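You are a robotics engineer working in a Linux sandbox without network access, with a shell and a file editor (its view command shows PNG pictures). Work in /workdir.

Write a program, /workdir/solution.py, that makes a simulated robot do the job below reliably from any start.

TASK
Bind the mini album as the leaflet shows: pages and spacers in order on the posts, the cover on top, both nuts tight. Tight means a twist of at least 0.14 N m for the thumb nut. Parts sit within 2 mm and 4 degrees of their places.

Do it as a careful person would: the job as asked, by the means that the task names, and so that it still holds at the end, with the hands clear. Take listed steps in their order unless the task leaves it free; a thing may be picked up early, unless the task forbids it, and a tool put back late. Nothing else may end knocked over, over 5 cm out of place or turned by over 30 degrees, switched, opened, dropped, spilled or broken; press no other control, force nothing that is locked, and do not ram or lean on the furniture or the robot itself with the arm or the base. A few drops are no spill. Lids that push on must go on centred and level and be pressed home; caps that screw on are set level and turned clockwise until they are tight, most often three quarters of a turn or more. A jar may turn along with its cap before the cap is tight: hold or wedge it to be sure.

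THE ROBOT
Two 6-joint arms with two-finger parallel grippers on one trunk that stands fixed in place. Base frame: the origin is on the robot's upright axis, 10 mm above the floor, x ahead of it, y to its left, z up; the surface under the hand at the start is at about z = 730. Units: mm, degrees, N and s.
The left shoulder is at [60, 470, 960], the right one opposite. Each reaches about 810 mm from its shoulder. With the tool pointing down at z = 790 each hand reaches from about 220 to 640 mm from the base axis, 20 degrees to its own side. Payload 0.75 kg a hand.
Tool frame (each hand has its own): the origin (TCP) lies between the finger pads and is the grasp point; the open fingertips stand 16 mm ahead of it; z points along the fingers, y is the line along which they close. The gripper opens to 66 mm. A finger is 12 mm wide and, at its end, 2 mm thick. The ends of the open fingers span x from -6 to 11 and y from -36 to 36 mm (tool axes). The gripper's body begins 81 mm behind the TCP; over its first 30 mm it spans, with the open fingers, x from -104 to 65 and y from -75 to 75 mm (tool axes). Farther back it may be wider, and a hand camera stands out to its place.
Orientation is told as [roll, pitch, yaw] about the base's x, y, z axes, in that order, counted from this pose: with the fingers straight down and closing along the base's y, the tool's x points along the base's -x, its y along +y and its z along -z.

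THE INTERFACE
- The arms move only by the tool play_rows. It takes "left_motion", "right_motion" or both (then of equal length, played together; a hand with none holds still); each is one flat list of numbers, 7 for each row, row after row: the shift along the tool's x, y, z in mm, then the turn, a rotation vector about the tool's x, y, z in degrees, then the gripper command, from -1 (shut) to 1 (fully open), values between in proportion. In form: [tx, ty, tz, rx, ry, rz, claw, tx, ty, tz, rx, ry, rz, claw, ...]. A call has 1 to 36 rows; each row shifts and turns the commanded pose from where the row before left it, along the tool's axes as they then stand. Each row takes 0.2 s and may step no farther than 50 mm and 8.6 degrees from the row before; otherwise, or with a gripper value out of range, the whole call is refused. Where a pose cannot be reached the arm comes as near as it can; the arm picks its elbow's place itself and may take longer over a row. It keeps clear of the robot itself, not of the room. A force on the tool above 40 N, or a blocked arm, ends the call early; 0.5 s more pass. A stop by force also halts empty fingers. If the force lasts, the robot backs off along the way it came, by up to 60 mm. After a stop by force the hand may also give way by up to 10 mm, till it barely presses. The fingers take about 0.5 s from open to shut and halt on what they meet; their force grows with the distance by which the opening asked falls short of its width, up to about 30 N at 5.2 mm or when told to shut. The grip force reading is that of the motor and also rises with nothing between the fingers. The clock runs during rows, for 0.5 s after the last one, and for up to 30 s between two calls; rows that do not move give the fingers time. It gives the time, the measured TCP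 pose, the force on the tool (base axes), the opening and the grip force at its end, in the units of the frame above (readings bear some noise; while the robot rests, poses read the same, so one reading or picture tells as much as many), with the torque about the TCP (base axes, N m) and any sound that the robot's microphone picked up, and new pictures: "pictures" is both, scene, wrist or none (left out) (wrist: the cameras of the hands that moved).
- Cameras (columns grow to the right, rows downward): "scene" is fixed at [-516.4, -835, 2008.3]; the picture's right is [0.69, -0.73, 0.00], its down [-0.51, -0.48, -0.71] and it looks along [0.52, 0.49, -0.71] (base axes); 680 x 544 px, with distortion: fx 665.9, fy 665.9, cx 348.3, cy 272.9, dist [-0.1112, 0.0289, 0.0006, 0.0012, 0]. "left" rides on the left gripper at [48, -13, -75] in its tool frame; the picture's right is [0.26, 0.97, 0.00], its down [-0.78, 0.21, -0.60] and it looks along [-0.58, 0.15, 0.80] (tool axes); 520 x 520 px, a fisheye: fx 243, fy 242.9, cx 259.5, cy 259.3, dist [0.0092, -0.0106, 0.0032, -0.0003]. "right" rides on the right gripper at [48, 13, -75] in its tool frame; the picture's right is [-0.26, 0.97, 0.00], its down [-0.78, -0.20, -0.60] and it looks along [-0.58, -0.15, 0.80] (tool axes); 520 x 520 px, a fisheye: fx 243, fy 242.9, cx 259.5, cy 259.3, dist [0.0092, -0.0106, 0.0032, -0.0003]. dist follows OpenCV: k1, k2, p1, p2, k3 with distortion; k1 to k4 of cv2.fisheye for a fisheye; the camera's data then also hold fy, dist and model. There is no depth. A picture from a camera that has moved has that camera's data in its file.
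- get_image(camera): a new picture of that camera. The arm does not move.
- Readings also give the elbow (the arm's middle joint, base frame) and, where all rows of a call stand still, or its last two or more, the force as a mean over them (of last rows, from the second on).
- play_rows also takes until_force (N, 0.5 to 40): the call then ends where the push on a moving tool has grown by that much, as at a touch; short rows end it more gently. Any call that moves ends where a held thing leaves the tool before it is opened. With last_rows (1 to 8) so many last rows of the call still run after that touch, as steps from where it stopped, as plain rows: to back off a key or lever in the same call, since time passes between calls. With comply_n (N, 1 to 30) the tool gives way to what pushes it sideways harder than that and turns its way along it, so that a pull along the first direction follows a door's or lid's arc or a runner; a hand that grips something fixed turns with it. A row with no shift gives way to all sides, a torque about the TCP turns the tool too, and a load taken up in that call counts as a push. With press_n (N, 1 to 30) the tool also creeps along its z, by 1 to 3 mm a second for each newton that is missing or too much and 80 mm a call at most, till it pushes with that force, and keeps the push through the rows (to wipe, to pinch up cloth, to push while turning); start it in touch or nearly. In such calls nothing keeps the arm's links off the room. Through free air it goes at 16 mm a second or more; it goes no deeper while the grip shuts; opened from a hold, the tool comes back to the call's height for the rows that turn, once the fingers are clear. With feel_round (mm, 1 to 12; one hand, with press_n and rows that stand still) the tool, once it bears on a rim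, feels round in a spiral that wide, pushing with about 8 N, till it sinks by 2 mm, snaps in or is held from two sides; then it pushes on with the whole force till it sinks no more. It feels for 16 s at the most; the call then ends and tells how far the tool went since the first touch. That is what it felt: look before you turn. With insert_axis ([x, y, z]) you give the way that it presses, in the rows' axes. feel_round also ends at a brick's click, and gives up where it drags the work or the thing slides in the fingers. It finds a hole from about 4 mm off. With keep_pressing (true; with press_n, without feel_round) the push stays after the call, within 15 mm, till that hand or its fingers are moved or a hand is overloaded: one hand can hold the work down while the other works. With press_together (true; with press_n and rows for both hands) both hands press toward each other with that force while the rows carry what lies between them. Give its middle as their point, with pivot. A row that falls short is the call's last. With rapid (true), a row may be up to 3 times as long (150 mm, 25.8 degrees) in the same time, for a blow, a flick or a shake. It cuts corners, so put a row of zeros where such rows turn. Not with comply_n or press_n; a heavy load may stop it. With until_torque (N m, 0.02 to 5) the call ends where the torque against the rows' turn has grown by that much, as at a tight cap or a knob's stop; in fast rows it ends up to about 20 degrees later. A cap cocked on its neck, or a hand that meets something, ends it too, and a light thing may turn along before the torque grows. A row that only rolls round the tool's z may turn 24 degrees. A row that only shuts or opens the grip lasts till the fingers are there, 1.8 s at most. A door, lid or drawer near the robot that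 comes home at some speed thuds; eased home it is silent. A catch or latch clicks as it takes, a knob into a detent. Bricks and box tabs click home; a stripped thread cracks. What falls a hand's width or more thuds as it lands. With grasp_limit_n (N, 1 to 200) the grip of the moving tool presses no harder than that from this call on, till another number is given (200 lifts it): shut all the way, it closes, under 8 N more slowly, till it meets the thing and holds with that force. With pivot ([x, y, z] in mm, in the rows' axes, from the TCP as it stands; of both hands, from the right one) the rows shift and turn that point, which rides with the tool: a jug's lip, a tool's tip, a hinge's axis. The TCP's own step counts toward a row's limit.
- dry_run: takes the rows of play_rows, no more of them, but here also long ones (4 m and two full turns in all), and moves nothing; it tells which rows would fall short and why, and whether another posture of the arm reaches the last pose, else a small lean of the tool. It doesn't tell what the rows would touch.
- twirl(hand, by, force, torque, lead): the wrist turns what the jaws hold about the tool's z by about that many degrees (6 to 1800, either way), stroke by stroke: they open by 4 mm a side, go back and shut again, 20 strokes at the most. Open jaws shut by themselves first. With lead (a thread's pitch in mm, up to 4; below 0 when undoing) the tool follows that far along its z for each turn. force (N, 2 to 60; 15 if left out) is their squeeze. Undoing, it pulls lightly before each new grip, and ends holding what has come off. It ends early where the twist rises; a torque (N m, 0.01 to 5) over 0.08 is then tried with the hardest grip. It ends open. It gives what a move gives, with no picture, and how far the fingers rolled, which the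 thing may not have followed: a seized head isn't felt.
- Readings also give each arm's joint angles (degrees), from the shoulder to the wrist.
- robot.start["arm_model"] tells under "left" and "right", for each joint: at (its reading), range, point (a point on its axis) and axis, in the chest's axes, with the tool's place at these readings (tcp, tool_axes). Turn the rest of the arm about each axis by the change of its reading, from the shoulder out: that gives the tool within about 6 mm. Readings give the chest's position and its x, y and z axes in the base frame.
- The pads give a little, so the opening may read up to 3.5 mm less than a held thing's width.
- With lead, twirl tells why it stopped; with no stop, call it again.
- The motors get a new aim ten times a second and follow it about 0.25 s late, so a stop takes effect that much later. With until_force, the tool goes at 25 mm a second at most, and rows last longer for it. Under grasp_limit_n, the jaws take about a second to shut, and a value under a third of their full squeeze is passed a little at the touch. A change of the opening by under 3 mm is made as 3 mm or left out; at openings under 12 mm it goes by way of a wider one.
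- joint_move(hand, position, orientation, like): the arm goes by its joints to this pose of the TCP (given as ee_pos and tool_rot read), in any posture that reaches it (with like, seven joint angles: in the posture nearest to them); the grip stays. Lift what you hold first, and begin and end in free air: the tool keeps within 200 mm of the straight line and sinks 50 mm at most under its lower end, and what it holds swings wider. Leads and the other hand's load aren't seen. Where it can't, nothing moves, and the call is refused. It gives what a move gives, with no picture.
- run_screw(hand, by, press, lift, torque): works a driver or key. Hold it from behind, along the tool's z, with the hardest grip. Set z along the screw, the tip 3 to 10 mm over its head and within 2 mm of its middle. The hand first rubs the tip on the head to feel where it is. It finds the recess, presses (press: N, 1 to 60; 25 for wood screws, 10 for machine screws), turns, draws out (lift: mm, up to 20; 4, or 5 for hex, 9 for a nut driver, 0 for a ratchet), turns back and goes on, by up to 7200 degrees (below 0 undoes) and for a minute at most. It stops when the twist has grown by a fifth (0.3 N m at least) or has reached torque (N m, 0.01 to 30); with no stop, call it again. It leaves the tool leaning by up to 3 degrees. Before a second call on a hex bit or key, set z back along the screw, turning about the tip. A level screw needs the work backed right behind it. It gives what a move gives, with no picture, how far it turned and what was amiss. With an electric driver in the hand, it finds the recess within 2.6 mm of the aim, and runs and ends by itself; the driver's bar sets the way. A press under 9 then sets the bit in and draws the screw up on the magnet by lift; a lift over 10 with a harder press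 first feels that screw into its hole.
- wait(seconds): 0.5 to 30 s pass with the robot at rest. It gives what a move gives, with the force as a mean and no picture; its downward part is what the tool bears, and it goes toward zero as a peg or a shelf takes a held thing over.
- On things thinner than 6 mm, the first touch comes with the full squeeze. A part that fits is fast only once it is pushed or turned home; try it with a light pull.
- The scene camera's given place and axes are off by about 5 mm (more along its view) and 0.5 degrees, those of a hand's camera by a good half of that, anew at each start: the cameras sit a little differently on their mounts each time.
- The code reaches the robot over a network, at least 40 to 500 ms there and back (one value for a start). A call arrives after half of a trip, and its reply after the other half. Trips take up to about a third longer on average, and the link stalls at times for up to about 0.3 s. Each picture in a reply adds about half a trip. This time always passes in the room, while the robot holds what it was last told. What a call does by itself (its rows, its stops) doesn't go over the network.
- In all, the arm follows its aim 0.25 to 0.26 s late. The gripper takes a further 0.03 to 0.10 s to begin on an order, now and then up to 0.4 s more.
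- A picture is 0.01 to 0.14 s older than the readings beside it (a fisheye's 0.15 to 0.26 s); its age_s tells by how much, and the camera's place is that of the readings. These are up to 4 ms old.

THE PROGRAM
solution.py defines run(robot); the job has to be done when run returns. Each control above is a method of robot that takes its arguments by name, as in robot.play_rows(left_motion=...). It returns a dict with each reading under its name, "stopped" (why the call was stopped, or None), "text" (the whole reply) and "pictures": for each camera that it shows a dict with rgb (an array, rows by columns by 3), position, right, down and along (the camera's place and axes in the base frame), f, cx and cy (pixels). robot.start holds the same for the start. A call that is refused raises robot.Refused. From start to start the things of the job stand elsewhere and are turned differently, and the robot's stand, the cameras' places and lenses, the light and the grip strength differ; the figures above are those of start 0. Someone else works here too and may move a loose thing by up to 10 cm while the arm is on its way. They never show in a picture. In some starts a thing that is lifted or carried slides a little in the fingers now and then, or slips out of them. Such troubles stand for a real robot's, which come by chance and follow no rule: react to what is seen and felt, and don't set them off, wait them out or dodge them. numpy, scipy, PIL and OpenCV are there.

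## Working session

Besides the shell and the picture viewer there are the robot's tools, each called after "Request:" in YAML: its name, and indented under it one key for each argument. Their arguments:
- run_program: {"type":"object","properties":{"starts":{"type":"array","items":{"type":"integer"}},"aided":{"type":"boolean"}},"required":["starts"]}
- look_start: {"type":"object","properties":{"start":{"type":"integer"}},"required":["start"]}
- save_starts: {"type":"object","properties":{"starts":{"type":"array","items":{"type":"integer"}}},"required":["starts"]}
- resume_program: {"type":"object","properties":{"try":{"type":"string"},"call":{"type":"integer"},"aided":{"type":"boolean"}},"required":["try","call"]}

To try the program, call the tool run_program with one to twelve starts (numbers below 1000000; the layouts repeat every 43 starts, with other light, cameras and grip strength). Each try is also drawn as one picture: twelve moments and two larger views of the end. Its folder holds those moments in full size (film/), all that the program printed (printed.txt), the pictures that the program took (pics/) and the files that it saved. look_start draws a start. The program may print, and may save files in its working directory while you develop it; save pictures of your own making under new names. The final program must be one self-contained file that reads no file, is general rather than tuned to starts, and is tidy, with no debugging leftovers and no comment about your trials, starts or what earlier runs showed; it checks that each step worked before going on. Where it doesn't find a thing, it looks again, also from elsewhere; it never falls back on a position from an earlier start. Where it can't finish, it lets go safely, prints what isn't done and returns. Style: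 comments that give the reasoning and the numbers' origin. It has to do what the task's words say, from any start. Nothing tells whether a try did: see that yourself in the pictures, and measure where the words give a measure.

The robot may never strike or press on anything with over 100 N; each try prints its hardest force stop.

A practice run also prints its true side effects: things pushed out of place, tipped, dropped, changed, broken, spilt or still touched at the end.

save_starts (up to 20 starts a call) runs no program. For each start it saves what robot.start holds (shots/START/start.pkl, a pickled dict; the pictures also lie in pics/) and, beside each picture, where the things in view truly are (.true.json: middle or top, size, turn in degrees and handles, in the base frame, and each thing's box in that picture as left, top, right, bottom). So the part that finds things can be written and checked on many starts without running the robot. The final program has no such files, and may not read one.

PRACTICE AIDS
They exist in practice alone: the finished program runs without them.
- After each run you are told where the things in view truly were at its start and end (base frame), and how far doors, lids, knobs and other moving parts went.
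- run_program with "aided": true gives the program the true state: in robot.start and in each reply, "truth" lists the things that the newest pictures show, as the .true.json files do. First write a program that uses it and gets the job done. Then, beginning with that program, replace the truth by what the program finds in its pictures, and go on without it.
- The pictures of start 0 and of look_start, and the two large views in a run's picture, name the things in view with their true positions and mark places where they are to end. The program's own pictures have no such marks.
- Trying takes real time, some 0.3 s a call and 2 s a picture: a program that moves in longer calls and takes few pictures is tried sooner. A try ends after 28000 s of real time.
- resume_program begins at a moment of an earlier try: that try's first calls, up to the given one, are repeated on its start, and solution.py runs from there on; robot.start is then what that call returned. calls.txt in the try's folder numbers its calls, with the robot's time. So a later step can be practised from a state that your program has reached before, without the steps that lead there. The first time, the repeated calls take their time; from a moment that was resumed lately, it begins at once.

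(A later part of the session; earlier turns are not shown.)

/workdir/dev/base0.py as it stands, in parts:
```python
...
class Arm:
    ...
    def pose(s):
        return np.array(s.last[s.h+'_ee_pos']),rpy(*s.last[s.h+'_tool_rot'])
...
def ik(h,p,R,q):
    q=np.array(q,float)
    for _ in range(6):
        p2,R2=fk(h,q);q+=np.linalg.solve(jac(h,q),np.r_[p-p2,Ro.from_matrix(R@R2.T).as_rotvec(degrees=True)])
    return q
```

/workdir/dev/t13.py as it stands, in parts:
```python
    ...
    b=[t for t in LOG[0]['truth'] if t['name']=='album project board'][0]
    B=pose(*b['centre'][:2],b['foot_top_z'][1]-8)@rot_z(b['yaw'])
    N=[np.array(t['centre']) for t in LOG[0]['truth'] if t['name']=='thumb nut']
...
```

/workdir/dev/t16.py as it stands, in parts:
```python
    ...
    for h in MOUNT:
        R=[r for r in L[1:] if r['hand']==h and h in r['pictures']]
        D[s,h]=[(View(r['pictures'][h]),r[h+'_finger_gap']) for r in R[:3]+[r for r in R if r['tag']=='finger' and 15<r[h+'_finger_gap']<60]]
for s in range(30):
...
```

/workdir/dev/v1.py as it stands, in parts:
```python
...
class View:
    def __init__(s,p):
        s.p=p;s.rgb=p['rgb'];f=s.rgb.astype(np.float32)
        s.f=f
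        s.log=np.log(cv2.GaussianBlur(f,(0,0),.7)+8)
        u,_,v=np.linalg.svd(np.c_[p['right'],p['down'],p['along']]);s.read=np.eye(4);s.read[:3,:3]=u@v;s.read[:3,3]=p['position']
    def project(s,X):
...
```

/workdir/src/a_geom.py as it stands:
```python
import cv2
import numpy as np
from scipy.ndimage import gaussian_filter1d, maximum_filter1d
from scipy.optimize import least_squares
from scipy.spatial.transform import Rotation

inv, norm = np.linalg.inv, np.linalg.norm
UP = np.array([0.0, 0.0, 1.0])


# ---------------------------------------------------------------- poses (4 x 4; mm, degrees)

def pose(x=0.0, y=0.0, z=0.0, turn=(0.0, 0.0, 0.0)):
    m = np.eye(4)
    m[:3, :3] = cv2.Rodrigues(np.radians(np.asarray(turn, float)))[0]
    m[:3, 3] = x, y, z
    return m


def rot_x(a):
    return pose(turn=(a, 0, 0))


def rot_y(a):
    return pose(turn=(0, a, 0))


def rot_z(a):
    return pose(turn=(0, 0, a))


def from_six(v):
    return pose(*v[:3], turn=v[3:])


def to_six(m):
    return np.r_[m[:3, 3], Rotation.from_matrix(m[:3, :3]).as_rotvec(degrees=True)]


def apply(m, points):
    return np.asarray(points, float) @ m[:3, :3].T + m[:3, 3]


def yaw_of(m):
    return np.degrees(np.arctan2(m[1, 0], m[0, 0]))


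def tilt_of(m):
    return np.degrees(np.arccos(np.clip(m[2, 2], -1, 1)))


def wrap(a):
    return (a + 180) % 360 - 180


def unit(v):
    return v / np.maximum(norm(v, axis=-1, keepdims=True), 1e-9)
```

Request:
run_program:
  starts: [2,3]

```text
start 2: the program ran to its end; ended at 241 s after 84 calls; force stops 0; side effects: none; picture: runs/008_start2/film.png
truly, at the start (base frame, mm): album back cover middle [484.0, -11.0, 771.0], turned -93.0 degrees; album page middle [521.0, -218.0, 759.0], turned -93.0 degrees; spacer strip middle [373.0, 199.0, 757.0], turned -93.0 degrees; album page middle [450.0, 195.0, 759.0], turned -93.0 degrees; spacer strip middle [354.0, -211.0, 757.0], turned -93.0 degrees; album page middle [540.0, 191.0, 757.0], turned -93.0 degrees; album front cover middle [434.0, -214.0, 757.0], turned -93.0 degrees; thumb nut middle [273.0, -202.0, 755.0], turned 172.0 degrees; thumb nut middle [323.0, 217.0, 755.0], turned -27.0 degrees; album project board middle [424.0, -9.0, 747.0], turned -93.0 degrees
truly, at the end (base frame, mm): album back cover middle [484.0, -11.0, 771.0], turned -93.0 degrees; album page middle [521.0, -218.0, 759.0], turned -93.0 degrees; spacer strip middle [373.0, 199.0, 757.0], turned -93.0 degrees; album page middle [450.0, 195.0, 759.0], turned -93.0 degrees; spacer strip middle [354.0, -211.0, 757.0], turned -93.0 degrees; album page middle [540.0, 191.0, 757.0], turned -93.0 degrees; album front cover middle [434.0, -214.0, 757.0], turned -93.0 degrees; thumb nut middle [273.0, -202.0, 755.0], turned 172.0 degrees; thumb nut middle [323.0, 217.0, 755.0], turned -27.0 degrees; album project board middle [424.0, -9.0, 747.0], turned -93.0 degrees; album leaflet middle [761.0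, -91.0, 872.0], turned -98.0 degrees
[ 61.05  43.56  63.22  -0.    73.22 -28.95]
[[-8.2  -0.93 -2.42 -2.92 -1.69  0.  ]
 [ 4.54 -1.68 -4.37  1.62 -3.05  0.  ]
 [ 0.   -9.37 -5.01  0.    0.    0.  ]
 [ 0.   -0.88 -0.88  0.46 -0.88 -0.  ]
 [-0.    0.48  0.48  0.84  0.48 -0.  ]
 [ 1.    0.    0.   -0.29  0.   -1.  ]]
back1 [ 0.11 -0.66  0.01  0.24  0.43  0.09] [0.1  0.4  0.48 0.07 0.43 0.11] [0.83 1.29 1.58]
back3 [ 0.22 -0.68  0.34  0.29  0.19  0.23] [0.06 0.14 0.22 0.12 0.17 0.11] [0.69 0.77 0.87]
back10 [ 0.12 -0.49  0.03  0.25  0.41  0.07] [0.04 0.19 0.28 0.14 0.18 0.14] [0.28 0.76 0.77]
ease [ 0.19 -0.54  0.1   0.22  0.37  0.11] [0.07 0.17 0.32 0.13 0.19 0.16] [0.7  0.73 0.8 ]
dither [ 0.09 -0.07 -0.23  0.11  0.18 -0.05] [0.07 0.12 0.14 0.05 0.15 0.12] [0.59 0.38 1.41]
dither2 [ 0.15  0.19 -0.59 -0.11  0.24  0.13] [0.05 0.05 0.18 0.1  0.11 0.12] [0.24 0.71 1.13]
side1 [ 0.37  0.24 -0.43  0.03  0.59  0.39] [0.11 0.09 0.41 0.06 0.23 0.18] [1.28 1.18 2.35]
side1b [ 0.35  0.4   0.2  -0.03  0.24  0.38] [0.1  0.08 0.62 0.1  0.35 0.15] [1.11 1.95 3.39]
side2 [ 0.29  0.36 -0.19 -0.06  0.43  0.41] [0.08 0.07 0.28 0.1  0.2  0.13] [0.81 0.9  1.21]

start 3: the program ran to its end; ended at 242 s after 84 calls; force stops 0; side effects: none; picture: runs/008_start3/film.png
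truly, at the start (base frame, mm): album back cover middle [454.0, 17.0, 773.0], turned -98.0 degrees; album page middle [471.0, -193.0, 761.0], turned -98.0 degrees; spacer strip middle [363.0, 236.0, 759.0], turned -98.0 degrees; album page middle [439.0, 226.0, 761.0], turned -98.0 degrees; spacer strip middle [306.0, -170.0, 759.0], turned -98.0 degrees; album page middle [528.0, 213.0, 759.0], turned -98.0 degrees; album front cover middle [386.0, -181.0, 759.0], turned -98.0 degrees; thumb nut middle [261.0, -69.0, 756.0], turned -134.0 degrees; thumb nut middle [527.0, -195.0, 756.0], turned -22.0 degrees; album project board middle [394.0, 25.0, 749.0], turned -98.0 degrees; tree layer middle [456.0, -579.0, 799.0], turned -98.0 degrees; battery light bar middle [410.0, -573.0, 757.0], turned -98.0 degrees
truly, at the end (base frame, mm): album back cover middle [454.0, 17.0, 773.0], turned -98.0 degrees; album page middle [471.0, -193.0, 761.0], turned -98.0 degrees; spacer strip middle [363.0, 236.0, 759.0], turned -98.0 degrees; album page middle [439.0, 226.0, 761.0], turned -98.0 degrees; spacer strip middle [306.0, -170.0, 759.0], turned -98.0 degrees; album page middle [528.0, 213.0, 759.0], turned -98.0 degrees; album front cover middle [386.0, -181.0, 759.0], turned -98.0 degrees; thumb nut middle [261.0, -69.0, 756.0], turned -134.0 degrees; thumb nut middle [527.0, -195.0, 756.0], turned -22.0 degrees; album project board middle [394.0, 25.0, 749.0], turned -98.0 degrees; album leaflet middle [760.0, -24.0, 873.0], turned -89.0 degrees
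[ 61.05  43.56  63.22  -0.    73.22 -28.95]
[[-8.2  -0.93 -2.42 -2.92 -1.69  0.  ]
 [ 4.54 -1.68 -4.37  1.62 -3.05  0.  ]
 [ 0.   -9.37 -5.01  0.    0.    0.  ]
 [-0.   -0.88 -0.88  0.46 -0.88  0.  ]
 [-0.    0.48  0.48  0.84  0.48  0.  ]
 [ 1.    0.    0.   -0.29  0.   -1.  ]]
back1 [ 0.17 -0.4   0.33 -0.2   0.4   0.32] [0.07 0.16 0.35 0.1  0.32 0.12] [0.27 0.5  0.5 ]
back3 [ 0.17 -0.37  0.33 -0.16  0.46  0.29] [0.06 0.14 0.16 0.11 0.16 0.1 ] [0.44 0.31 0.52]
back10 [ 0.13 -0.21  0.06 -0.07  0.48  0.2 ] [0.04 0.1  0.18 0.1  0.2  0.14] [0.35 0.4  0.35]
ease [ 0.19 -0.38  0.31 -0.13  0.2   0.2 ] [0.04 0.12 0.16 0.13 0.18 0.09] [0.39 0.35 0.66]
dither [ 0.07 -0.08 -0.05 -0.33  0.06  0.09] [0.03 0.1  0.15 0.05 0.12 0.08] [0.42 0.38 0.75]
dither2 [ 0.12  0.14 -0.38 -0.47  0.1   0.24] [0.03 0.05 0.06 0.08 0.08 0.09] [0.27 0.32 0.57]
side1 [ 0.36  0.16 -0.06 -0.54  0.48  0.51] [0.05 0.08 0.2  0.1  0.13 0.16] [0.47 0.69 1.34]
side1b [ 0.28  0.22 -0.15 -0.38  0.49  0.48] [0.1  0.08 0.18 0.17 0.13 0.2 ] [0.68 0.65 1.33]
side2 [ 0.31  0.2  -0.04 -0.49  0.46  0.46] [0.04 0.06 0.16 0.08 0.17 0.12] [0.3  0.37 0.92]
```

```bash
cd /workdir && cat > dev/t18.py <<'E'
from v1 import *
import base0
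res=pickle.load(open('dev/poses2.pkl','rb'))
SIDE={'left':1,'right':-1}
def fk(h,q):
    s=-SIDE[h]
    return pose(60,470*SIDE[h],960)@rot_z(s*q[0])@rot_y(q[1])@pose(59.55,0,300)@rot_y(q[2])@pose(0,0,300)@rot_z(s*q[3])@rot_y(q[4])@rot_z(s*q[5])@pose(0,0,199.75)
MOUNT=dict(left=from_six([48.56,-13.07,-73.89,-31.09,-23.88,72.46]),right=from_six([46.92,12.57,-75.86,-25.82,-33.42,100.78]))
for s in(0,5,6,20,22):
  L=pickle.load(open(f'runs/007_start{s}/log.pkl','rb'))
  for h in SIDE:
    D=[r for r in res if r['s']==s and r['h']==h];Tc=MOUNT[h]
    for r in D:
        r['T']=r['read']@inv(Tc);r['qq']=base0.ik(h,r['T'][:3,3],r['T'][:3,:3],r['q']);l=L[r['k']]
        r['e']=base0.ik(h,l['cp'],l['cR'],r['q'])-r['qq'];assert abs(r['e']).max()<30
    sg0=np.zeros(6)
    for i,r in enumerate(D): sg0=np.clip(sg0+(r['qq']-D[i-1]['qq'])/.1,-1,1)*(i>0 and r['k']==D[i-1]['k']+1);r['sg']=sg0
    D=[r for r in D if r['sg'].any()]
    m=np.median([r['e'] for r in D],0)
    for r in D:r['e']=r['e']-m;r['se']=np.tanh(r['e']*10)
    def model(x,r,mode):
        q=r['qq'];a=np.radians([q[1]+11,q[1]+q[2],q[1]+q[2]+q[4]]);sn=np.sin(a)
        dq=x[12:18]+np.array([0,x[18]*(sn[0]+.6*sn[1]+.15*sn[2]),x[19]*(sn[1]+.25*sn[2]),x[20]*sn[1]*np.sin(np.radians(q[3]))*np.sin(np.radians(q[4])),x[21]*sn[2],0])+(x[22:28]*r[mode] if mode else 0)
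        return from_six(x[:6]),fk(h,q+dq)@Tc@from_six(x[6:12])
    def resid(x,mode):
        o=[]
        for r in D:
            b,c=model(x,r,mode);o.append(to_six(Tc@r['C']@inv(r['B']@b)@c@inv(Tc)))
        return np.array(o)
    for mode in(None,'sg','e'):
        sg=np.r_[1,1,1,.02,.02,.5,3,3,3,.5,.5,.5,[3]*6,[2]*4,[2]*6]
        f=least_squares(lambda x:np.r_[(resid(x,mode)*[3,3,3,10,10,10]).ravel(),x/sg],np.zeros(28),max_nfev=6,method='trf',x_scale=10)
        print(s,h,mode,resid(f.x,mode).std(0),f.x[22:])
E
python dev/t18.py
```

```text
0 left None [0.69 0.84 0.43 0.13 0.24 0.23] [0. 0. 0. 0. 0. 0.]
0 left sg [0.66 0.53 0.35 0.12 0.21 0.16] [-0.09 -0.05 -0.06 -0.15 -0.05 -0.19]
0 left e [0.55 0.73 0.36 0.12 0.23 0.22] [-0.35 -0.08 -0.24 -0.27 -0.25 -0.34]
0 right None [0.48 0.32 0.38 0.04 0.07 0.06] [0. 0. 0. 0. 0. 0.]
0 right sg [0.37 0.21 0.26 0.05 0.07 0.05] [-0.03 -0.06 -0.08 -0.03 -0.01 -0.04]
0 right e [0.35 0.2  0.38 0.04 0.07 0.05] [-0.14 -0.04 -0.18 -0.16 -0.1  -0.07]
5 left None [0.39 0.26 0.54 0.07 0.14 0.1 ] [0. 0. 0. 0. 0. 0.]
5 left sg [0.36 0.27 0.5  0.07 0.12 0.09] [-0.   -0.03 -0.04 -0.04 -0.06 -0.05]
5 left e [0.36 0.29 0.53 0.07 0.13 0.09] [-0.02 -0.02 -0.02 -0.21 -0.07 -0.04]
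5 right None [0.46 0.51 0.25 0.1  0.14 0.1 ] [0. 0. 0. 0. 0. 0.]
5 right sg [0.33 0.47 0.22 0.09 0.11 0.09] [-0.05 -0.01 -0.07 -0.09 -0.05 -0.08]
5 right e [0.38 0.46 0.22 0.1  0.14 0.1 ] [-0.12  0.   -0.13 -0.12 -0.28 -0.06]
6 left None [0.64 0.52 0.59 0.07 0.11 0.18] [0. 0. 0. 0. 0. 0.]
6 left sg [0.47 0.38 0.27 0.09 0.09 0.12] [-0.05 -0.1  -0.16 -0.09 -0.08 -0.12]
6 left e [0.48 0.38 0.49 0.08 0.11 0.14] [-0.38 -0.08 -0.2  -0.35 -0.08 -0.27]
6 right None [0.59 0.46 0.58 0.1  0.24 0.14] [0. 0. 0. 0. 0. 0.]
6 right sg [0.49 0.43 0.54 0.11 0.22 0.12] [-0.04 -0.04 -0.09 -0.11 -0.07 -0.04]
6 right e [0.49 0.37 0.58 0.1  0.22 0.12] [-0.17 -0.03 -0.16 -0.49 -0.29 -0.19]Traceback (most recent call last):
  File "/workdir/dev/t18.py", line 15, in <module>
    r['e']=base0.ik(h,l['cp'],l['cR'],r['q'])-r['qq'];assert abs(r['e']).max()<30
                                                             ^^^^^^^^^^^^^^^^^^^^
AssertionError
```

```bash
cd /workdir && cat > src/b_kit.py <<'E'


# ---------------------------------------------------------------- the kit
# Sizes and colours are those of the kit's parts as measured in pictures of them.
# Mat frame: origin in the middle of the mat's top, x to the robot's right, y away from it.
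# A part's frame: origin in the middle of its underside, x along it, y toward its holes.

COLOUR = dict(mat=(80, 135, 120), pad=(160, 178, 182), table=(225, 195, 150),
              blue=(95, 155, 215), yellow=(225, 200, 50), green=(100, 190, 100),
              brown=(170, 125, 75), cream=(235, 225, 190), red=(215, 65, 100),
              white=(240, 240, 225), brass=(190, 150, 30))
MAT_HALF, MAT_THICK, GRID_STEP = np.array([300.0, 165.0]), 9.0, 25.4
PAD_MIDDLE, PAD_HALF, PAD_TOP = np.array([0.0, 60.0]), np.array([100.0, 55.0]), 8.0
LENGTH, THICK = 160.0, 3.0
HOLE_X, HOLE_Y, HOLE_R = 55.0, 18.0, 3.0
POST_R, POST_TOP = 2.5, 31.0
PHOTO_X = (-50.67, 0.0, 50.67)

# A shape is an array of edge points.  Its columns: place, direction (the named colour lies to the
# left of it), that colour, the height of the wall under the edge, and the kind of edge.
XYZ, ALONG, RGB, WALL, KIND = slice(0, 3), slice(3, 6), slice(6, 9), 9, 10
VIVID, PALE, LINE = 0, 1, 2


def edge(a, b, z, colour, wall=0.0, step=4.0, kind=None):
    a, b = np.array(a, float), np.array(b, float)
    n = max(2, int(norm(b - a) / step) + 1)
    if kind is None:
        kind = PALE if colour in ("cream", "white") else VIVID
    rest = [z, *unit(b - a), 0, *COLOUR[colour], wall, kind]
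    return np.c_[np.linspace(a, b, n), np.tile(rest, (n, 1))]


def outline(middle, half, z, colour, wall=0.0, corner=4.0, step=4.0):
    """The four sides of a rectangle, without its corners."""
    (x0, y0), (x1, y1), c = np.subtract(middle, half), np.add(middle, half), corner
    sides = (((x0 + c, y0), (x1 - c, y0)), ((x1, y0 + c), (x1, y1 - c)),
             ((x1 - c, y1), (x0 + c, y1)), ((x0, y1 - c), (x0, y0 + c)))
    return np.vstack([edge(a, b, z, colour, wall, step) for a, b in sides])


def hole_rims(y, colour):
    a = np.radians(np.arange(0, 360, 22.5))
    rest = np.tile([0, *COLOUR[colour], THICK, VIVID], (len(a), 1))
    return np.vstack([np.c_[x + HOLE_R * np.cos(a), y + HOLE_R * np.sin(a), 0 * a + THICK,
                            np.sin(a), -np.cos(a), rest] for x in (-HOLE_X, HOLE_X)])


def moved(m, shape):
    shape = shape.copy()
    shape[:, XYZ], shape[:, ALONG] = apply(m, shape[:, XYZ]), shape[:, ALONG] @ m[:3, :3].T
    return shape


class Part:
    """A cover, page or spacer: how it looks, where the kit keeps it, and where it was last seen."""

    def __init__(self, name, colour, slot, width=50.0, tab=None, photo=0.0):
        self.name, self.colour, self.width, self.tab = name, colour, width, tab
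        self.half = np.array([LENGTH, width]) / 2
        self.hole_y = HOLE_Y if width > 20 else 0.0
        self.slot = self.pose = pose(*slot, PAD_TOP)
        rim = outline((0, 0), self.half, THICK, colour, THICK, 3.0)
        if name == "back cover":
            pieces = [rim]
        elif name == "front cover":                     # its spine band begins at y = 11
            rim[rim[:, 1] > 11, RGB], rim[rim[:, 1] > 11, KIND] = COLOUR["red"], VIVID
            pieces = [rim, edge((-78, 11), (78, 11), THICK, "red"), hole_rims(HOLE_Y, "red")]
        elif tab is None:
            pieces = [rim, hole_rims(0.0, colour)]
        else:                                           # a 40 x 7 tab and three 40 x 27 photos
            pieces = [rim[(rim[:, 1] > -24.9) | (abs(rim[:, 0] - tab) > 22)],
                      edge((tab - 16, -32), (tab + 16, -32), THICK, colour, THICK),
                      hole_rims(HOLE_Y, colour)]
            pieces += [outline((x, -7.5), (20, 13.5), THICK + photo, "white", photo, 2.0)
                       for x in PHOTO_X]
        self.shape = np.vstack(pieces)


def kit_parts():
    """The back cover, then the layers in the order that the leaflet shows."""
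    return [Part("back cover", "cream", (0, 60)),
            Part("blue page", "blue", (205, 110), tab=PHOTO_X[2], photo=3.0),
            Part("first spacer", "brown", (205, -60), width=14.0),
            Part("yellow page", "yellow", (-205, 20), tab=PHOTO_X[1], photo=3.0),
            Part("second spacer", "brown", (-205, -60), width=14.0),
            Part("green page", "green", (-205, 110), tab=PHOTO_X[0]),
            Part("front cover", "cream", (205, 20))]


def grid_lines():
    """The mat's printed grid, at three points for each square, none of them at a crossing."""
    third = GRID_STEP / 3
    x, y = 33.5 * third, 18.5 * third
    ends = [((GRID_STEP * i, -y), (GRID_STEP * i, y)) for i in range(-11, 12)]
    ends += [((-x, GRID_STEP * i), (x, GRID_STEP * i)) for i in range(-6, 7)]
    lines = np.vstack([edge(a, b, 0, "mat", 0, third - 1e-6, LINE) for a, b in ends])
    return lines[(abs(lines[:, :2] - PAD_MIDDLE) > PAD_HALF + 6).any(1)]


MAT_RIMS = np.vstack([outline((0, 0), MAT_HALF, 0, "mat", MAT_THICK, 12, 8),
                      outline(PAD_MIDDLE, PAD_HALF, PAD_TOP, "pad", PAD_TOP, 7, 6)])
MAT_SHAPE = np.vstack([MAT_RIMS, grid_lines()])
KIT_SHAPE = np.vstack([MAT_RIMS] + [moved(p.slot, p.shape) for p in kit_parts()])
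E
cat > src/c_vision.py <<'E'


# ---------------------------------------------------------------- pictures and edge fitting

# One finger's outline as the hand camera sees it, in the tip frame (see Arm) with its pad at y = 0,
# and two boxes' worth of points that cover the finger and its knuckle.
FINGER_OUTLINE = np.array([[-16.3, 20.8, 42.7], [-7.8, 0.5, -1.3], [1.8, 0, 0.2], [23.3, 5.8, 59.7]])
FINGER_BODY = (np.vstack([FINGER_OUTLINE, [[-16.3, 2, 42.7], [23.3, 45, 59.7]]]),
               np.array([[x, y, z] for x, z in ((-20, 42), (-29, 45), (-33, 60), (-25, 85), (30, 62))
                         for y in (4, 28)]))


class View:
    """A hand camera's picture.  `hand` and `mat` take the tip and mat frames to the camera's."""

    def __init__(self, picture, gap, hand):
        self.lens = picture
        self.rgb = picture["rgb"].astype(np.float32)
        self.log = np.log(cv2.GaussianBlur(self.rgb, (0, 0), 0.7) + 8)
        self.gap, self.hand, self.mat = gap, hand, None
        self.clear = np.zeros(self.rgb.shape[:2], np.uint8)       # where the room can be seen
        cv2.circle(self.clear, (int(picture["cx"]), int(picture["cy"])), 256, 1, -1)
        self.clear[430:] = 0
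        for sign in (1, -1):
            for body in FINGER_BODY:
                self.hide(apply(hand, (body + [0, gap / 2, 0]) * [1, sign, 1]))

    def hide(self, corners):
        """Mark what lies behind a convex body (corners in the camera's frame) as not in view."""
        share = np.linspace(0, 1, 7)[:, None, None, None]
        points = self.project(corners[:, None] * share + corners[None] * (1 - share))
        cv2.fillConvexPoly(self.clear, cv2.convexHull(points.reshape(-1, 2).astype(np.int32)), 0)

    def project(self, points):
        lens, k = self.lens, self.lens["dist"]
        r = np.hypot(points[..., 0], points[..., 1]) + 1e-9
        t = np.arctan2(r, points[..., 2])
        t2 = np.minimum(t * t, 2.5)
        d = t * (1 + t2 * (k[0] + t2 * (k[1] + t2 * (k[2] + t2 * k[3])))) / r
        return np.stack([lens["cx"] + lens["f"] * d * points[..., 0],
                         lens["cy"] + lens["fy"] * d * points[..., 1]], -1)

    def shows(self, pixels):
        ij = np.clip(np.rint(pixels).astype(int), 0, len(self.clear) - 1)
        return self.clear[ij[..., 1], ij[..., 0]] > 0


def sample(image, pixels, mode=cv2.INTER_LINEAR):
    return cv2.remap(image, pixels.astype(np.float32), None, mode, borderMode=cv2.BORDER_REPLICATE)


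def likeness(log, colour, leeway=0.3):
    """0..1: how well pixels match a colour, whatever the brightness; clipped channels are free."""
    d = log - np.log(np.asarray(colour) + 8.0)
    top = d.max(-1)
    spread = np.maximum(top - np.where(log > np.log(250.0), 9, d).min(-1), 0)
    return np.exp(-(spread / leeway) ** 2) * np.clip((top + 1.9) / 0.5, 0, 1)


class Trace:
    """A shape's visible points in a view, and how each moves across its edge with the pose."""

    def __init__(self, view, seen, shape, pivot, masked=True):
        points = apply(seen, shape[:, XYZ])
        pixels = view.project(points)
        keep = view.shows(pixels) if masked else np.ones(len(shape), bool)
        points, self.pixels, self.shape, self.view = points[keep], pixels[keep], shape[keep], view
        along = view.project(points + 0.1 * self.shape[:, ALONG] @ seen[:3, :3].T) - self.pixels
        self.weight = np.minimum(norm(along, axis=1) * 10, 1)     # far points crowd together
        self.along = unit(along)
        self.normal = np.c_[-self.along[:, 1], self.along[:, 0]]
        shift = np.stack([((view.project(points + 0.1 * seen[:3, k]) - self.pixels)
                           * self.normal).sum(1) * 10 for k in range(3)], 1)
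        self.slope = np.c_[shift, np.radians(np.cross(self.shape[:, XYZ] - pivot, shift))]
        self.wall = np.maximum(-shift[:, 2] * self.shape[:, WALL], 0)      # its height in pixels

    def across(self, steps):
        return self.pixels[:, None] + self.normal[:, None] * steps[None, :, None]

    def profiles(self, reach):
        """Colours across each edge in quarter pixels, from reach + 2 inside to as far outside."""
        steps = np.arange(-reach - 2, reach + 2.01, 0.25)
        rows = [sample(self.view.rgb, self.across(steps) + self.along[:, None] * k, cv2.INTER_CUBIC)
                for k in (-1.5, 0, 1.5)]
        return steps[8:-8], np.maximum(np.mean(rows, 0), 0)


def nudged(seen, step, pivot):
    return seen @ pose(*pivot) @ from_six(step) @ pose(*-pivot)


def peaks(strength, steps, k=None):
    """Each row's highest point: its index, its place between the samples, and its height."""
    k = strength.argmax(1) if k is None else k
    inner = (k > 0) & (k < len(steps) - 1)
    k, i = np.clip(k, 1, len(steps) - 2), np.arange(len(k))
    a, b, c = strength[i, k - 1], strength[i, k], strength[i, k + 1]
    between = np.clip(0.125 * (a - c) / np.minimum(a - 2 * b + c, -1e-6), -0.2, 0.2)
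    return k, steps[k] + between, b * inner


def best_shift(score, slope, spread):
    """The pose change that puts most points on high scores (a cross-entropy search)."""
    random, reach = np.random.default_rng(0), score.shape[1] // 2
    mean, cov, rows = np.zeros(6), np.diag(np.square(spread) + 1e-9), np.arange(len(score))
    for turn in range(9):
        tries = random.multivariate_normal(mean, cov, 1200 if turn < 2 else 300)
        offsets = tries @ slope.T
        blurred = gaussian_filter1d(score, max(0.7, np.median(offsets.std(0)) / 4), 1, mode="constant")
        blurred[:, [0, -1]] = 0
        total = blurred[rows, np.clip(np.rint(offsets).astype(int) + reach, 0, 2 * reach)].sum(1)
        best = tries[np.argsort(-total)[:35]]
        mean, cov = best.mean(0), np.cov(best.T) * 1.3
    return mean


def rough_fit(view, seen, shape, spread, pivot=np.zeros(3), reach=40):
    """Bring a shape to within a pixel or two from as far off as `reach` pixels."""
    trace = Trace(view, seen, shape, pivot)
    if len(trace.pixels) < 12:
        return seen
    log = sample(view.log, trace.across(np.arange(-reach - 2, reach + 3)))
    like = likeness(log, trace.shape[:, None, RGB])
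    contrast = np.tanh(norm(log[:, 3:-1] - log[:, 1:-3], axis=-1) / 0.3) ** 2
    score = like[:, :-4] * (1 - 0.7 * like[:, 4:] * (trace.shape[:, [KIND]] == VIVID)) * contrast
    return nudged(seen, best_shift(score * trace.weight[:, None], trace.slope, spread), pivot)


def find_edges(trace, reach):
    """How many pixels outside its expected place each edge point lies, and whether it is there."""
    steps, rgb = trace.profiles(reach)
    grey, line, i = rgb.mean(-1), trace.shape[:, KIND] == LINE, np.arange(len(rgb))
    strength = norm(rgb[:, 11:-5] - rgb[:, 5:-11], axis=-1)
    strength[line] = (grey[:, 8:-8] - (grey[:, 2:-14] + grey[:, 14:-2]) / 2)[line]
    k, offset, height = peaks(gaussian_filter1d(strength, 1, axis=1, mode="nearest"), steps)
    inside, outside = (likeness(np.log(rgb[i, j] + 8), trace.shape[:, RGB]) > 0.15 for j in (k, k + 16))
    ridge = outside & (height > 1.5) & (abs(grey[i, k] - grey[i, k + 16]) < 2 * height + 2)
    return offset, inside & np.where(line, ridge, height > 10)


class Fit:
    """A shape's pose in a view to a fraction of a pixel, from a guess that is a few pixels off.

    seen: the pose; share: how much of what should be in view was found; cov: the pose's
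    covariance (mm and degrees, about the pivot).  `spread` is how far the guess is trusted.
    """

    def __init__(self, view, seen, shape, spread, pivot=np.zeros(3), reaches=(4, 2.5, 2)):
        self.seen, self.share, self.count = seen, 0.0, 0.0
        self.cov = np.diag(np.square(spread) + 1e-9)
        trust, total = np.diag(1 / (np.r_[spread, 0.3] ** 2 + 1e-9)), np.zeros(7)
        for reach in reaches:
            trace = Trace(view, self.seen, shape, pivot)
            if len(trace.pixels) < 12:
                return
            offset, there = find_edges(trace, reach)
            # The seventh unknown: bright things look a little larger than they are.
            slope = np.c_[trace.slope, trace.shape[:, KIND] != LINE]
            sure = there * trace.weight * np.where(trace.wall > 0.3, 0.25, 1) / 0.4 ** 2
            step = np.zeros(7)
            for leeway in reach / np.array([2, 3, 4, 4]):
                miss = offset - slope @ step
                foot = np.where(miss > trace.wall / 2, trace.wall, 0)   # a wall's top or its foot
                foot = np.where(trace.wall < 1.5, trace.wall / 3, foot)
                weight = sure / (1 + ((miss - foot) / leeway) ** 2) ** 2
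                normal = slope.T @ (slope * weight[:, None]) + trust
                step = np.linalg.solve(normal, slope.T @ (weight * (offset - foot)) - trust @ total)
            total[:6] += step[:6]
            self.seen = nudged(self.seen, step[:6], pivot)
        self.trace, self.miss = trace, offset - slope @ step
        self.found = there & (self.miss > -0.7) & (self.miss < 0.7 + trace.wall)
        self.count = trace.weight @ self.found
        self.share, self.cov = self.count / trace.weight.sum(), inv(normal)[:6, :6]


def fit_fingers(view, hand):
    """Where the camera sits on the hand, from the black fingers' outline; None if that is unclear."""
    shape = []
    for sign in (1, -1):
        corners = (FINGER_OUTLINE + [0, view.gap / 2, 0]) * [1, sign, 1]
        for a, b, span in zip(corners, corners[1:], ((0.25, 0.93, 16), (0.3, 0.75, 5), (0.08, 0.7, 16))):
            shape += [np.r_[a + s * (b - a), sign * unit(b - a), np.zeros(5)] for s in np.linspace(*span)]
    shape, spread = np.array(shape), np.array([3, 3, 3.5, 0.25, 0.25, 0.25, 0.2])
    total = np.zeros(7)
    for reach in (24, 4, 2, 2):
        trace = Trace(view, hand @ from_six(total[:6]), shape, np.zeros(3), masked=False)
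        steps, rgb = trace.profiles(reach)
        grey = rgb.mean(-1)
        rise = gaussian_filter1d(grey[:, 11:-5] - grey[:, 5:-11], 1, axis=1)
        if reach > 4:
            score = np.clip(rise / 20, 0, 1) * np.clip((75 - grey[:, :-16]) / 30, 0, 1)
            total[:6] = best_shift(score[:, ::4], trace.slope, spread[:6] * [1, 1, 1, 0, 0, 0])
            continue
        k, offset, height = peaks(rise, steps)
        there = (height > 8) & (grey[np.arange(len(k)), k] < 75)
        slope, step = np.c_[trace.slope, np.ones(len(k))], np.zeros(7)
        offset = offset - total[6]
        for leeway in reach / np.array([2, 3, 5, 5]):
            weight = there / (1 + ((offset - slope @ step) / leeway) ** 2) ** 2 / 0.3 ** 2
            step = np.linalg.solve(slope.T @ (slope * weight[:, None]) + np.diag(spread ** -2),
                                   slope.T @ (weight * offset) - total / spread ** 2)
        total += step
    clear = np.mean(there & (abs(offset - slope @ step) < 0.5)) > 0.7
    return total[:6] if clear else None


def flat_view(view, seen, xs, ys, z):
    """The view laid flat onto a level plane: log colours, and where they are in view."""
    x, y = np.meshgrid(xs, ys)
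    pixels = view.project(apply(seen, np.stack([x, y, 0 * x + z], -1)))
    return sample(view.log, pixels), view.shows(pixels)


def turned(image, angle):
    middle = (np.array(image.shape[1::-1]) - 1) / 2
    return cv2.warpAffine(image, cv2.getRotationMatrix2D(tuple(middle), -angle, 1), image.shape[1::-1])


def find_mat(view, base):
    """The mat's pose in a view, with no guess but the table's height (base: base frame to camera)."""
    cell = 8.0
    xs, ys = np.arange(-200, 1100, cell), np.arange(-750, 750, cell)
    log, shown = flat_view(view, base, xs, ys, 748.0)
    x, y = np.meshgrid(*[np.arange(-46, 47) * cell] * 2)
    layout = {"mat": np.where((abs(x) < 300) & (abs(y) < 165), 0.3,
                              -0.3 * ((abs(x) < 330) & (abs(y) < 195)))}
    for part in kit_parts():
        patch = (abs(x - part.slot[0, 3]) < 80) & (abs(y - part.slot[1, 3]) < 30)
        layout["mat"][patch] = 0
        if part.tab is not None:
            layout[part.colour] = patch * 1.0
    maps = {c: (likeness(log, COLOUR[c]) * shown).astype(np.float32) for c in layout}
    options = []
    for yaw in range(-150, -29, 6):
        score = sum(cv2.matchTemplate(maps[c], turned(layout[c].astype(np.float32), yaw), cv2.TM_CCORR)
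                    for c in layout)
        _, top, _, (i, j) = cv2.minMaxLoc(score)
        options.append((top, xs[i + 46], ys[j + 46], yaw))
    _, x, y, yaw = max(options)
    seen = base @ pose(x, y, 748.0) @ rot_z(yaw)
    for spread, reach in (((15, 15, 20, 4, 4, 4), 45), ((6, 6, 8, 1.5, 1.5, 1.5), 20)):
        seen = rough_fit(view, seen, KIT_SHAPE[::2], spread, reach=reach)
    return Fit(view, seen, KIT_SHAPE, (20, 20, 20, 5, 5, 5))
E
cat > dev/lib.py <<'E'
import sys,pickle,glob,time,json,os
exec(''.join(open(f).read() for f in sorted(glob.glob('/workdir/src/[a-y]_*.py'))))
np.set_printoptions(suppress=True,precision=2,linewidth=200)
def wr(f,im): cv2.imwrite(f,np.ascontiguousarray(np.clip(im,0,255).astype(np.uint8)[...,::-1]))
def tile(ims,c):
    ims=list(ims)+[ims[0]*0]*(-len(ims)%c);return np.vstack([np.hstack(ims[i:i+c]) for i in range(0,len(ims),c)])
TIPF=pose(0,0,16)@np.diag([-1.,1,-1,1])
MNT=dict(left=from_six([48,-13,-75,-31.09,-23.88,72.46]),right=from_six([48,13,-75,-25.82,-33.42,100.78]))
def readcam(p):
    u,_,v=np.linalg.svd(np.c_[p['right'],p['down'],p['along']]);M=np.eye(4);M[:3,:3]=u@v;M[:3,3]=p['position'];return M
def mkview(r,h): return View(r['pictures'][h],r[h+'_finger_gap'],inv(MNT[h])@TIPF)
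def big(v,k=1): return cv2.resize(v.lens['rgb'],None,fx=k,fy=k,interpolation=cv2.INTER_CUBIC)
def dots(im,U,col,k=1,r=.8):
    for u in U: cv2.circle(im,tuple((((u+.5)*k-.5)*16).astype(int).tolist()),int(r*16),col,-1,cv2.LINE_AA,4)
    return im
def drawfit(im,f,k=1):
    if hasattr(f,'trace'): dots(im,f.trace.pixels[f.found],(0,255,0),k);dots(im,f.trace.pixels[~f.found],(255,0,0),k)
    return im
def label(im,t): cv2.putText(im,t,(4,14),0,.45,(0,0,0),3);cv2.putText(im,t,(4,14),0,.45,(255,255,255),1);return im
def truths(s):
    T={}
    for c in ['scene','left','right']:
        for t in json.load(open(f'/workdir/shots/{s}/pics/000_{c}.true.json'))['things']: T[(t['name'],tuple(t['centre']))]=t
    b=[t for t in T.values() if t['name']=='album project board'][0]
    return pose(*b['centre'][:2],b['foot_top_z'][1]-8)@rot_z(b['yaw']),list(T.values())
E
cat > dev/u1.py <<'E'
from lib import *
ims=[]
for s in range(30):
    S=pickle.load(open(f'shots/{s}/start.pkl','rb'));B,_=truths(s);o=''
    for h in MNT:
        v=mkview(S,h);t=time.time();d=fit_fingers(v,v.hand)
        if d is not None: v=View(v.lens,v.gap,v.hand@from_six(d))
        f=find_mat(v,inv(readcam(v.lens)))
        o+=f' | {None if d is None else d[:3]} {f.share:.2f} {f.count:4.0f} {to_six(inv(B)@readcam(v.lens)@f.seen).round(0)}'
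        im=drawfit(big(v),f);im[v.clear==0,2]=120;ims.append(label(im,f'{s}{h} {f.share:.2f}'))
    print(s,o,round(time.time()-t,2))
wr('dev/a.png',tile(ims[:6],3))
E
python dev/u1.py
```

```text
0  | [-1.33  0.3   0.1 ] 0.52  297 [-67.  -0.  -1.  -1.   2.  -0.] | [-0.93  0.75  0.19] 0.13   84 [201. -37.  52.   1.   9.   0.] 0.22
1  | [-2.46  0.29  3.48] 0.72  325 [  9. -13.  -1.  -1.  -1.  -2.] | [-4.38 -1.94 -0.68] 0.94  396 [ -8. -19.   4.  -3.   2.  -1.] 0.18
2  | [ 1.77 -0.31 -5.47] 0.78  382 [-15.   7. -12.  -1.   1.   4.] | [-1.01  0.19  0.47] 0.79  315 [ 5. -6. -2. -1. -0.  0.] 0.19
3  | [-1.06 -3.27  3.36] 0.85  502 [13.  2.  3.  2.  1. -5.] | [2.08 0.62 2.07] 0.91  473 [ 21.  11. -14.   0.  -3.  -0.] 0.2
4  | [-7.87 -2.65  5.98] 0.93  455 [-15.  -3.  -0.   0.   3.  -0.] | [ 0.5  -2.56  5.93] 0.92  369 [ 3. -5.  6. -2.  1. -0.] 0.19
5  | [ 0.2  -1.05 -6.2 ] 0.74  330 [-20.  20.  -8.   2.   3.   1.] | [-4.1  -1.9   1.74] 0.91  422 [ 8. -9. -0. -2.  0. -2.] 0.2
6  | [ 2.34 -0.36 -3.42] 0.79  454 [ 5.  7. -3.  0. -0.  1.] | [-2.37 -0.95  0.81] 0.15   49 [225. 359. -19. -14. -11. -43.] 0.21
7  | [-1.9  -2.82  0.91] 0.87  513 [  5. -19.   3.  -5.  -2.   1.] | [0.21 0.47 1.68] 0.11   71 [147.  21. -39.   6.   5.  -1.] 0.2
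8  | [-3.48 -0.76 -1.59] 0.86  477 [-14.  -5. -11.   1.   4.  -8.] | [ 0.47 -2.16 -2.51] 0.93  446 [-18. -16.   9.  -2.   3.   0.] 0.2
9  | [ 1.38  1.36 -2.8 ] 0.91  530 [-11. -14. -10.  -4.   0.  -1.] | [ 1.32  1.16 -0.59] 0.92  503 [ 2. 15. -9.  4. -1.  2.] 0.2
10  | [ 3.26  0.24 -0.42] 0.78  459 [-14.  15.  -6.   1.   2.   1.] | [-3.13  1.97  1.09] 0.94  521 [-2. -5.  4. -1.  1. -1.] 0.19
11  | [ 1.39  2.1  -2.37] 0.79  438 [12.  9.  5.  0. -2.  2.] | [0.9  2.14 2.32] 0.77  343 [ 3.  3.  1. -1.  1. -2.] 0.18
12  | [-2.89  2.71  1.9 ] 0.91  564 [ -1. -16.   4.  -2.  -1.  -0.] | [ 1.96  1.56 -2.59] 0.79  329 [-8.  9.  3.  1.  1. -0.] 0.18
13  | [-2.61  0.07  7.23] 0.86  439 [-13. -14.  -1.  -6.  -0.   4.] | [-2.37 -0.88  0.68] 0.63  265 [13. 16. -2.  3. -4.  1.] 0.19
14  | [-1.01  1.08  2.85] 0.75  298 [-6. 31. 10.  4.  1.  2.] | [-2.26  1.95  5.9 ] 0.85  335 [ 2.  4.  4.  1. -2.  2.] 0.19
15  | [-2.07  0.79 -0.68] 0.85  424 [  4. -10.   0.  -3.  -2.   3.] | [-0.73  0.85 -2.3 ] 0.89  350 [-5. -1.  2. -1.  1. -1.] 0.18
16  | [ 4.37  3.53 -5.5 ] 0.81  399 [ 6. 15. -8.  4. -0. -3.] | [0.93 0.04 3.42] 0.90  390 [-14.  -6.  13.  -2.   4.  -2.] 0.18
17  | [ 1.26  1.42 -4.62] 0.66  239 [ 4. -3. -7. -0. -0. -1.] | [ 2.2   0.73 -6.78] 0.85  341 [ 23.   0. -14.  -2.  -3.   0.] 0.19
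18  | [-4.06 -1.44  5.59] 0.72  267 [ 0.  9. 11.  1. -1.  4.] | [4.69 0.66 3.88] 0.94  452 [10. 26.  0.  3. -2. -1.] 0.19
19  | [-1.22 -2.08 -4.53] 0.71  278 [-11.  -2.  -9.  -0.   2.   2.] | [ 0.06 -1.39 -0.76] 0.09   54 [206. -65.   9.  -8.   0.  33.] 0.19
20  | [-4.39 -5.23  2.48] 0.07   30 [-181.  141.   72.  -17.    5.  -53.] | [-1.99 -0.47  0.68] 0.80  304 [ 21.  -8. -11.  -3.  -2.   1.] 0.24
21  | [2.8  0.12 0.55] 0.86  419 [28. -1.  9.  1. -3. -3.] | [-2.24 -0.77  1.23] 0.91  424 [11. -6. -8.  2. -4.  5.] 0.17
22  | [ 1.52 -0.6   0.33] 0.68  304 [ 6.  6.  1.  1. -0. -0.] | [ 0.6  -2.44 -2.93] 0.78  189 [ 6.  7.  5. -2.  4. -5.] 0.15
23  | [-0.49 -0.73 -3.92] 0.85  410 [-4. -9. -8. -3. -1.  1.] | [0.34 2.78 1.92] 0.88  449 [ 11. -26.  -4.  -2.  -2.   4.] 0.19
24  | [-2.22 -0.42  2.5 ] 0.82  411 [ 8.  8.  6.  3.  1. -4.] | [ 2.15 -0.62 -1.14] 0.85  346 [20. 18. -6. -2. -0. -7.] 0.18
25  | [ 0.65 -1.98 -0.4 ] 0.82  401 [15.  8.  4.  1. -2.  3.] | [ 2.53 -0.23 -6.12] 0.89  344 [12. 14. -8. -0. -0. -3.] 0.17
26  | [ 0.2   0.71 -5.22] 0.79  368 [ 0.  8. -2. -1. -2.  6.] | [-0.33 -1.67 -1.61] 0.99  475 [-5. -9.  2.  1.  1.  4.] 0.17
27  | [ 1.57 -3.67 -0.2 ] 0.71  336 [ 3. -7. -0. -5. -4.  6.] | [ 2.74  1.29 -0.52] 0.63  234 [-35.  -6.   7.   0.   3.   2.] 0.19
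28  | [-1.28 -0.67 -1.66] 0.65  297 [-16. -19. -17.  -4.   1.   1.] | [1.14 0.41 0.87] 0.91  429 [  7. -16.  -4.  -4.   0.  -0.] 0.18
29  | [ 1.75  0.8  -1.12] 0.84  467 [-10.  14.  -2.   2.   1.   3.] | [ 1.34  0.86 -1.8 ] 0.97  436 [-8. 26.  2.  5. -0. -0.] 0.17
```

View /workdir/dev/a.png

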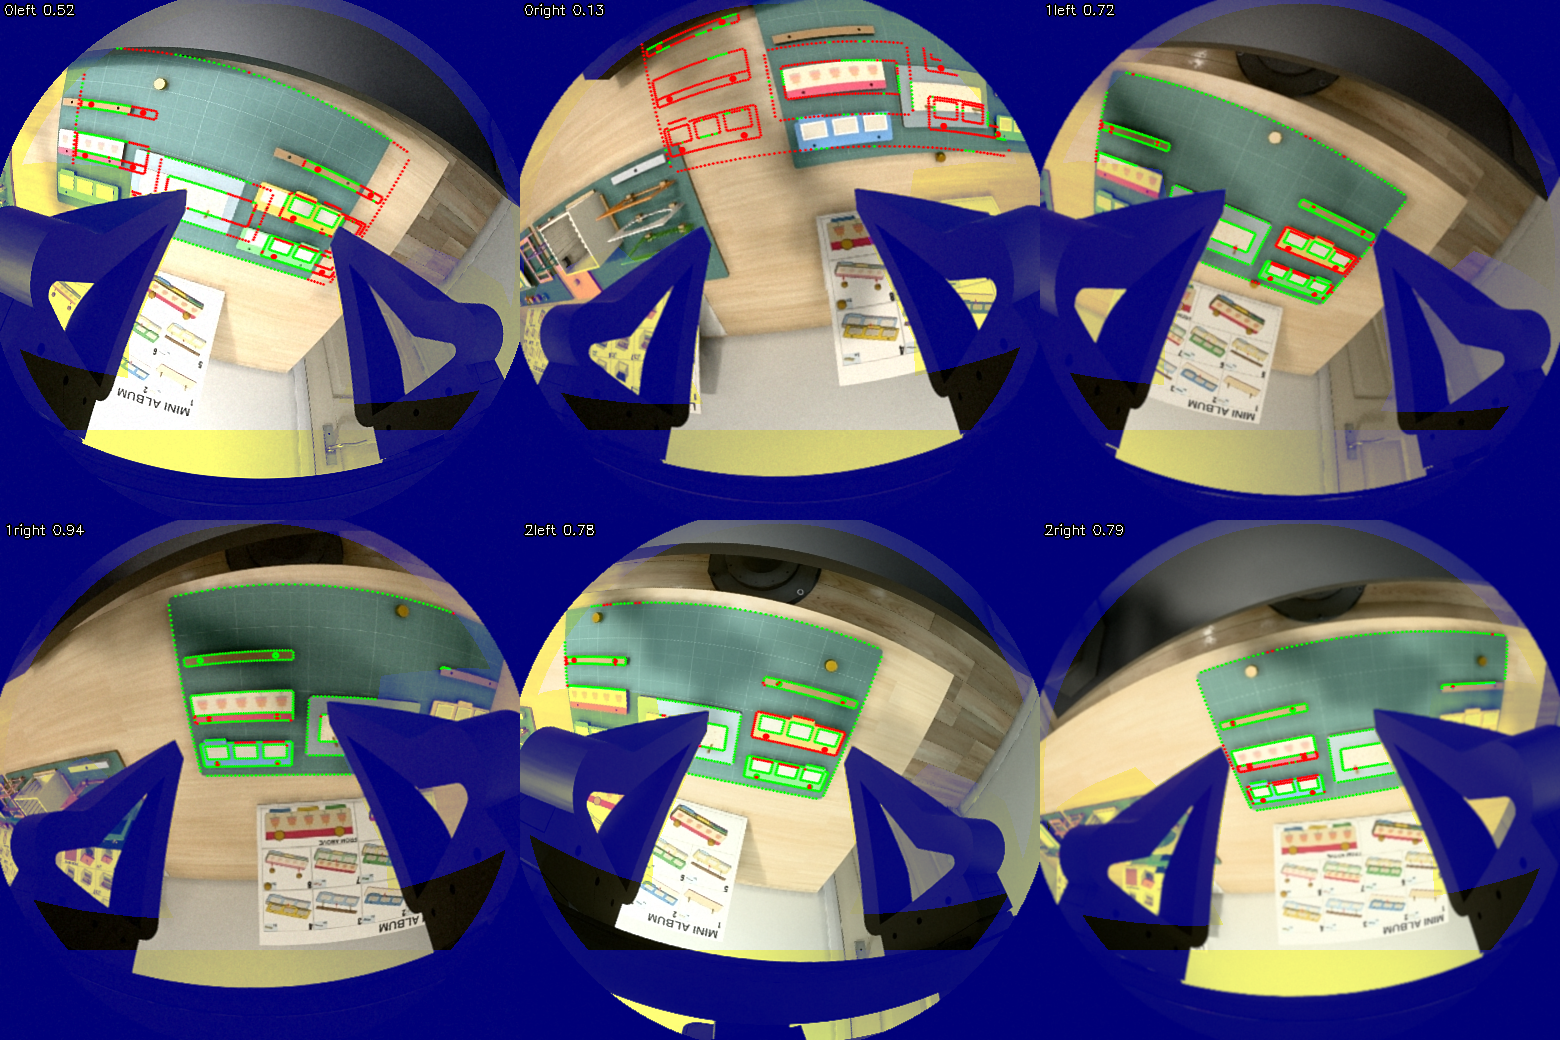

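```bash
cd /workdir && cat > dev/u2.py <<'E'
from lib import *
def strip(x0,x1,y,z): return np.c_[np.linspace(x0,x1,30),np.zeros(30)+y,np.zeros(30)+z]
R=dict(mat=strip(-250,250,-110,0),table=strip(-250,250,195,-9),pad=strip(-80,80,20,8),blue=strip(165,245,128,11),yellow=strip(-245,-165,38,11),green=strip(-245,-165,128,11),brown=np.vstack([strip(165,245,-60,11),strip(-245,-165,-60,11)]),red=strip(165,245,38,11),cream=strip(-40,40,55,11))
out=[];rows=[]
for s in range(30):
    S=pickle.load(open(f'shots/{s}/start.pkl','rb'));B,T=truths(s)
    for h in MNT:
        v=mkview(S,h);f=find_mat(v,inv(readcam(v.lens)))
        if f.share<.6: continue
        c={}
        RR=dict(R)
        for i,t in enumerate([t for t in T if t['name']=='thumb nut']): RR[f'nut{i}']=apply(inv(B),np.array(t['centre'])+[0,0,6])+np.random.normal(0,2,(20,3))*[1,1,0]
        for k,P in RR.items():
            u=v.project(apply(f.seen,P));ok=v.shows(u)&(norm(u-260,axis=1)<235)
            c[k]=np.median(sample(v.rgb,u[None])[0][ok],0) if ok.sum()>8 else np.full(3,np.nan)
        out.append(c);rows.append(np.array([c.get(k,np.full(3,np.nan)) for k in list(R)+['nut0','nut1']]))
A=np.array(rows);pickle.dump(A,open('dev/col.pkl','wb'))
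wr('dev/a.png',cv2.resize(np.nan_to_num(A).transpose(1,0,2),None,fx=24,fy=40,interpolation=cv2.INTER_NEAREST))
for i,k in enumerate(list(R)+['nut0','nut1']):
    a=A[:,i];ok=~np.isnan(a[:,0]);un=ok&(a.max(1)<245)&~np.isnan(A[:,0,0]);l=np.log(a[un]+.3*a[un].mean(1,keepdims=True));ch=l-l.mean(1,keepdims=True)
    m=A[un,0];lm=np.log(m+.3*m.mean(1,keepdims=True));cm=lm-lm.mean(1,keepdims=True)
    print(k,ok.sum(),un.sum(),np.median(a[un],0),'sd',ch.std(0)*100,'sd after wb',(ch-cm).std(0)*100,'bright/mat',np.percentile(a[un].mean(1)/m.mean(1),[0,10,50,90,100]),a[ok].min(0),a[ok].max(0))
E
python dev/u2.py
```

```text
mat 56 56 [ 97.49 129.02 117.99] sd [3.12 1.26 2.95] sd after wb [0. 0. 0.] bright/mat [1. 1. 1. 1. 1.] [62.38 90.14 78.54] [168.43 203.02 195.67]
table 51 35 [222.46 188.64 149.3 ] sd [2.83 0.82 2.72] sd after wb [2.04 1.19 1.34] bright/mat [1.21 1.48 1.73 2.06 2.29] [169.62 149.84 115.77] [254.97 254.97 227.33]
pad 41 38 [175.71 192.31 190.58] sd [3.63 4.38 7.5 ] sd after wb [3.34 4.16 6.97] bright/mat [0.16 1.32 1.52 1.82 2.  ] [15.94 19.13  7.02] [236.35 253.34 254.19]
blue 25 22 [124.27 166.17 209.66] sd [3.67 1.06 2.98] sd after wb [3.43 1.33 2.49] bright/mat [0.95 1.11 1.67 1.99 2.12] [ 64.03  99.3  125.2 ] [158.54 208.63 252.75]
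yellow 30 16 [234.94 200.63  81.04] sd [ 5.55  4.92 10.3 ] sd after wb [ 6.71  4.43 10.88] bright/mat [1.15 1.23 1.43 1.65 1.67] [172.79 152.37  35.5 ] [254.89 254.85 170.18]
green 30 25 [137.58 214.57 134.36] sd [2.86 1.44 2.73] sd after wb [1.41 1.48 1.15] bright/mat [1.09 1.14 1.34 1.51 1.62] [104.23 169.75 100.85] [202.12 255.   183.6 ]
brown 56 55 [167.08 129.95  85.53] sd [4.24 1.62 5.33] sd after wb [4.02 1.38 4.5 ] bright/mat [0.7  0.89 1.11 1.36 1.61] [91.11 69.24 31.95] [254.78 234.05 159.78]
red 33 24 [215.45  79.63 105.9 ] sd [9.16 7.81 2.89] sd after wb [8.39 7.71 1.69] bright/mat [0.67 0.75 1.22 1.65 1.79] [133.11  28.23  51.29] [254.71 162.14 196.27]
cream 28 16 [228.05 211.82 189.85] sd [4.39 0.52 4.53] sd after wb [4.84 1.24 4.62] bright/mat [1.29 1.5  1.84 2.21 2.58] [157.75 165.53 152.79] [254.98 254.96 254.62]
nut0 46 33 [186.69 145.22  28.06] sd [17.11 12.67 29.7 ] sd after wb [17.99 12.47 30.29] bright/mat [0.64 0.79 1.04 1.9  2.11] [105.81  79.75   3.38] [255.   247.   216.28]
nut1 39 30 [175.48 133.21  21.82] sd [11.37  8.92 20.04] sd after wb [11.26  8.62 19.68] bright/mat [0.4  0.63 0.94 1.38 1.89] [105.61  84.4    2.91] [255.   239.56 211.47]
```

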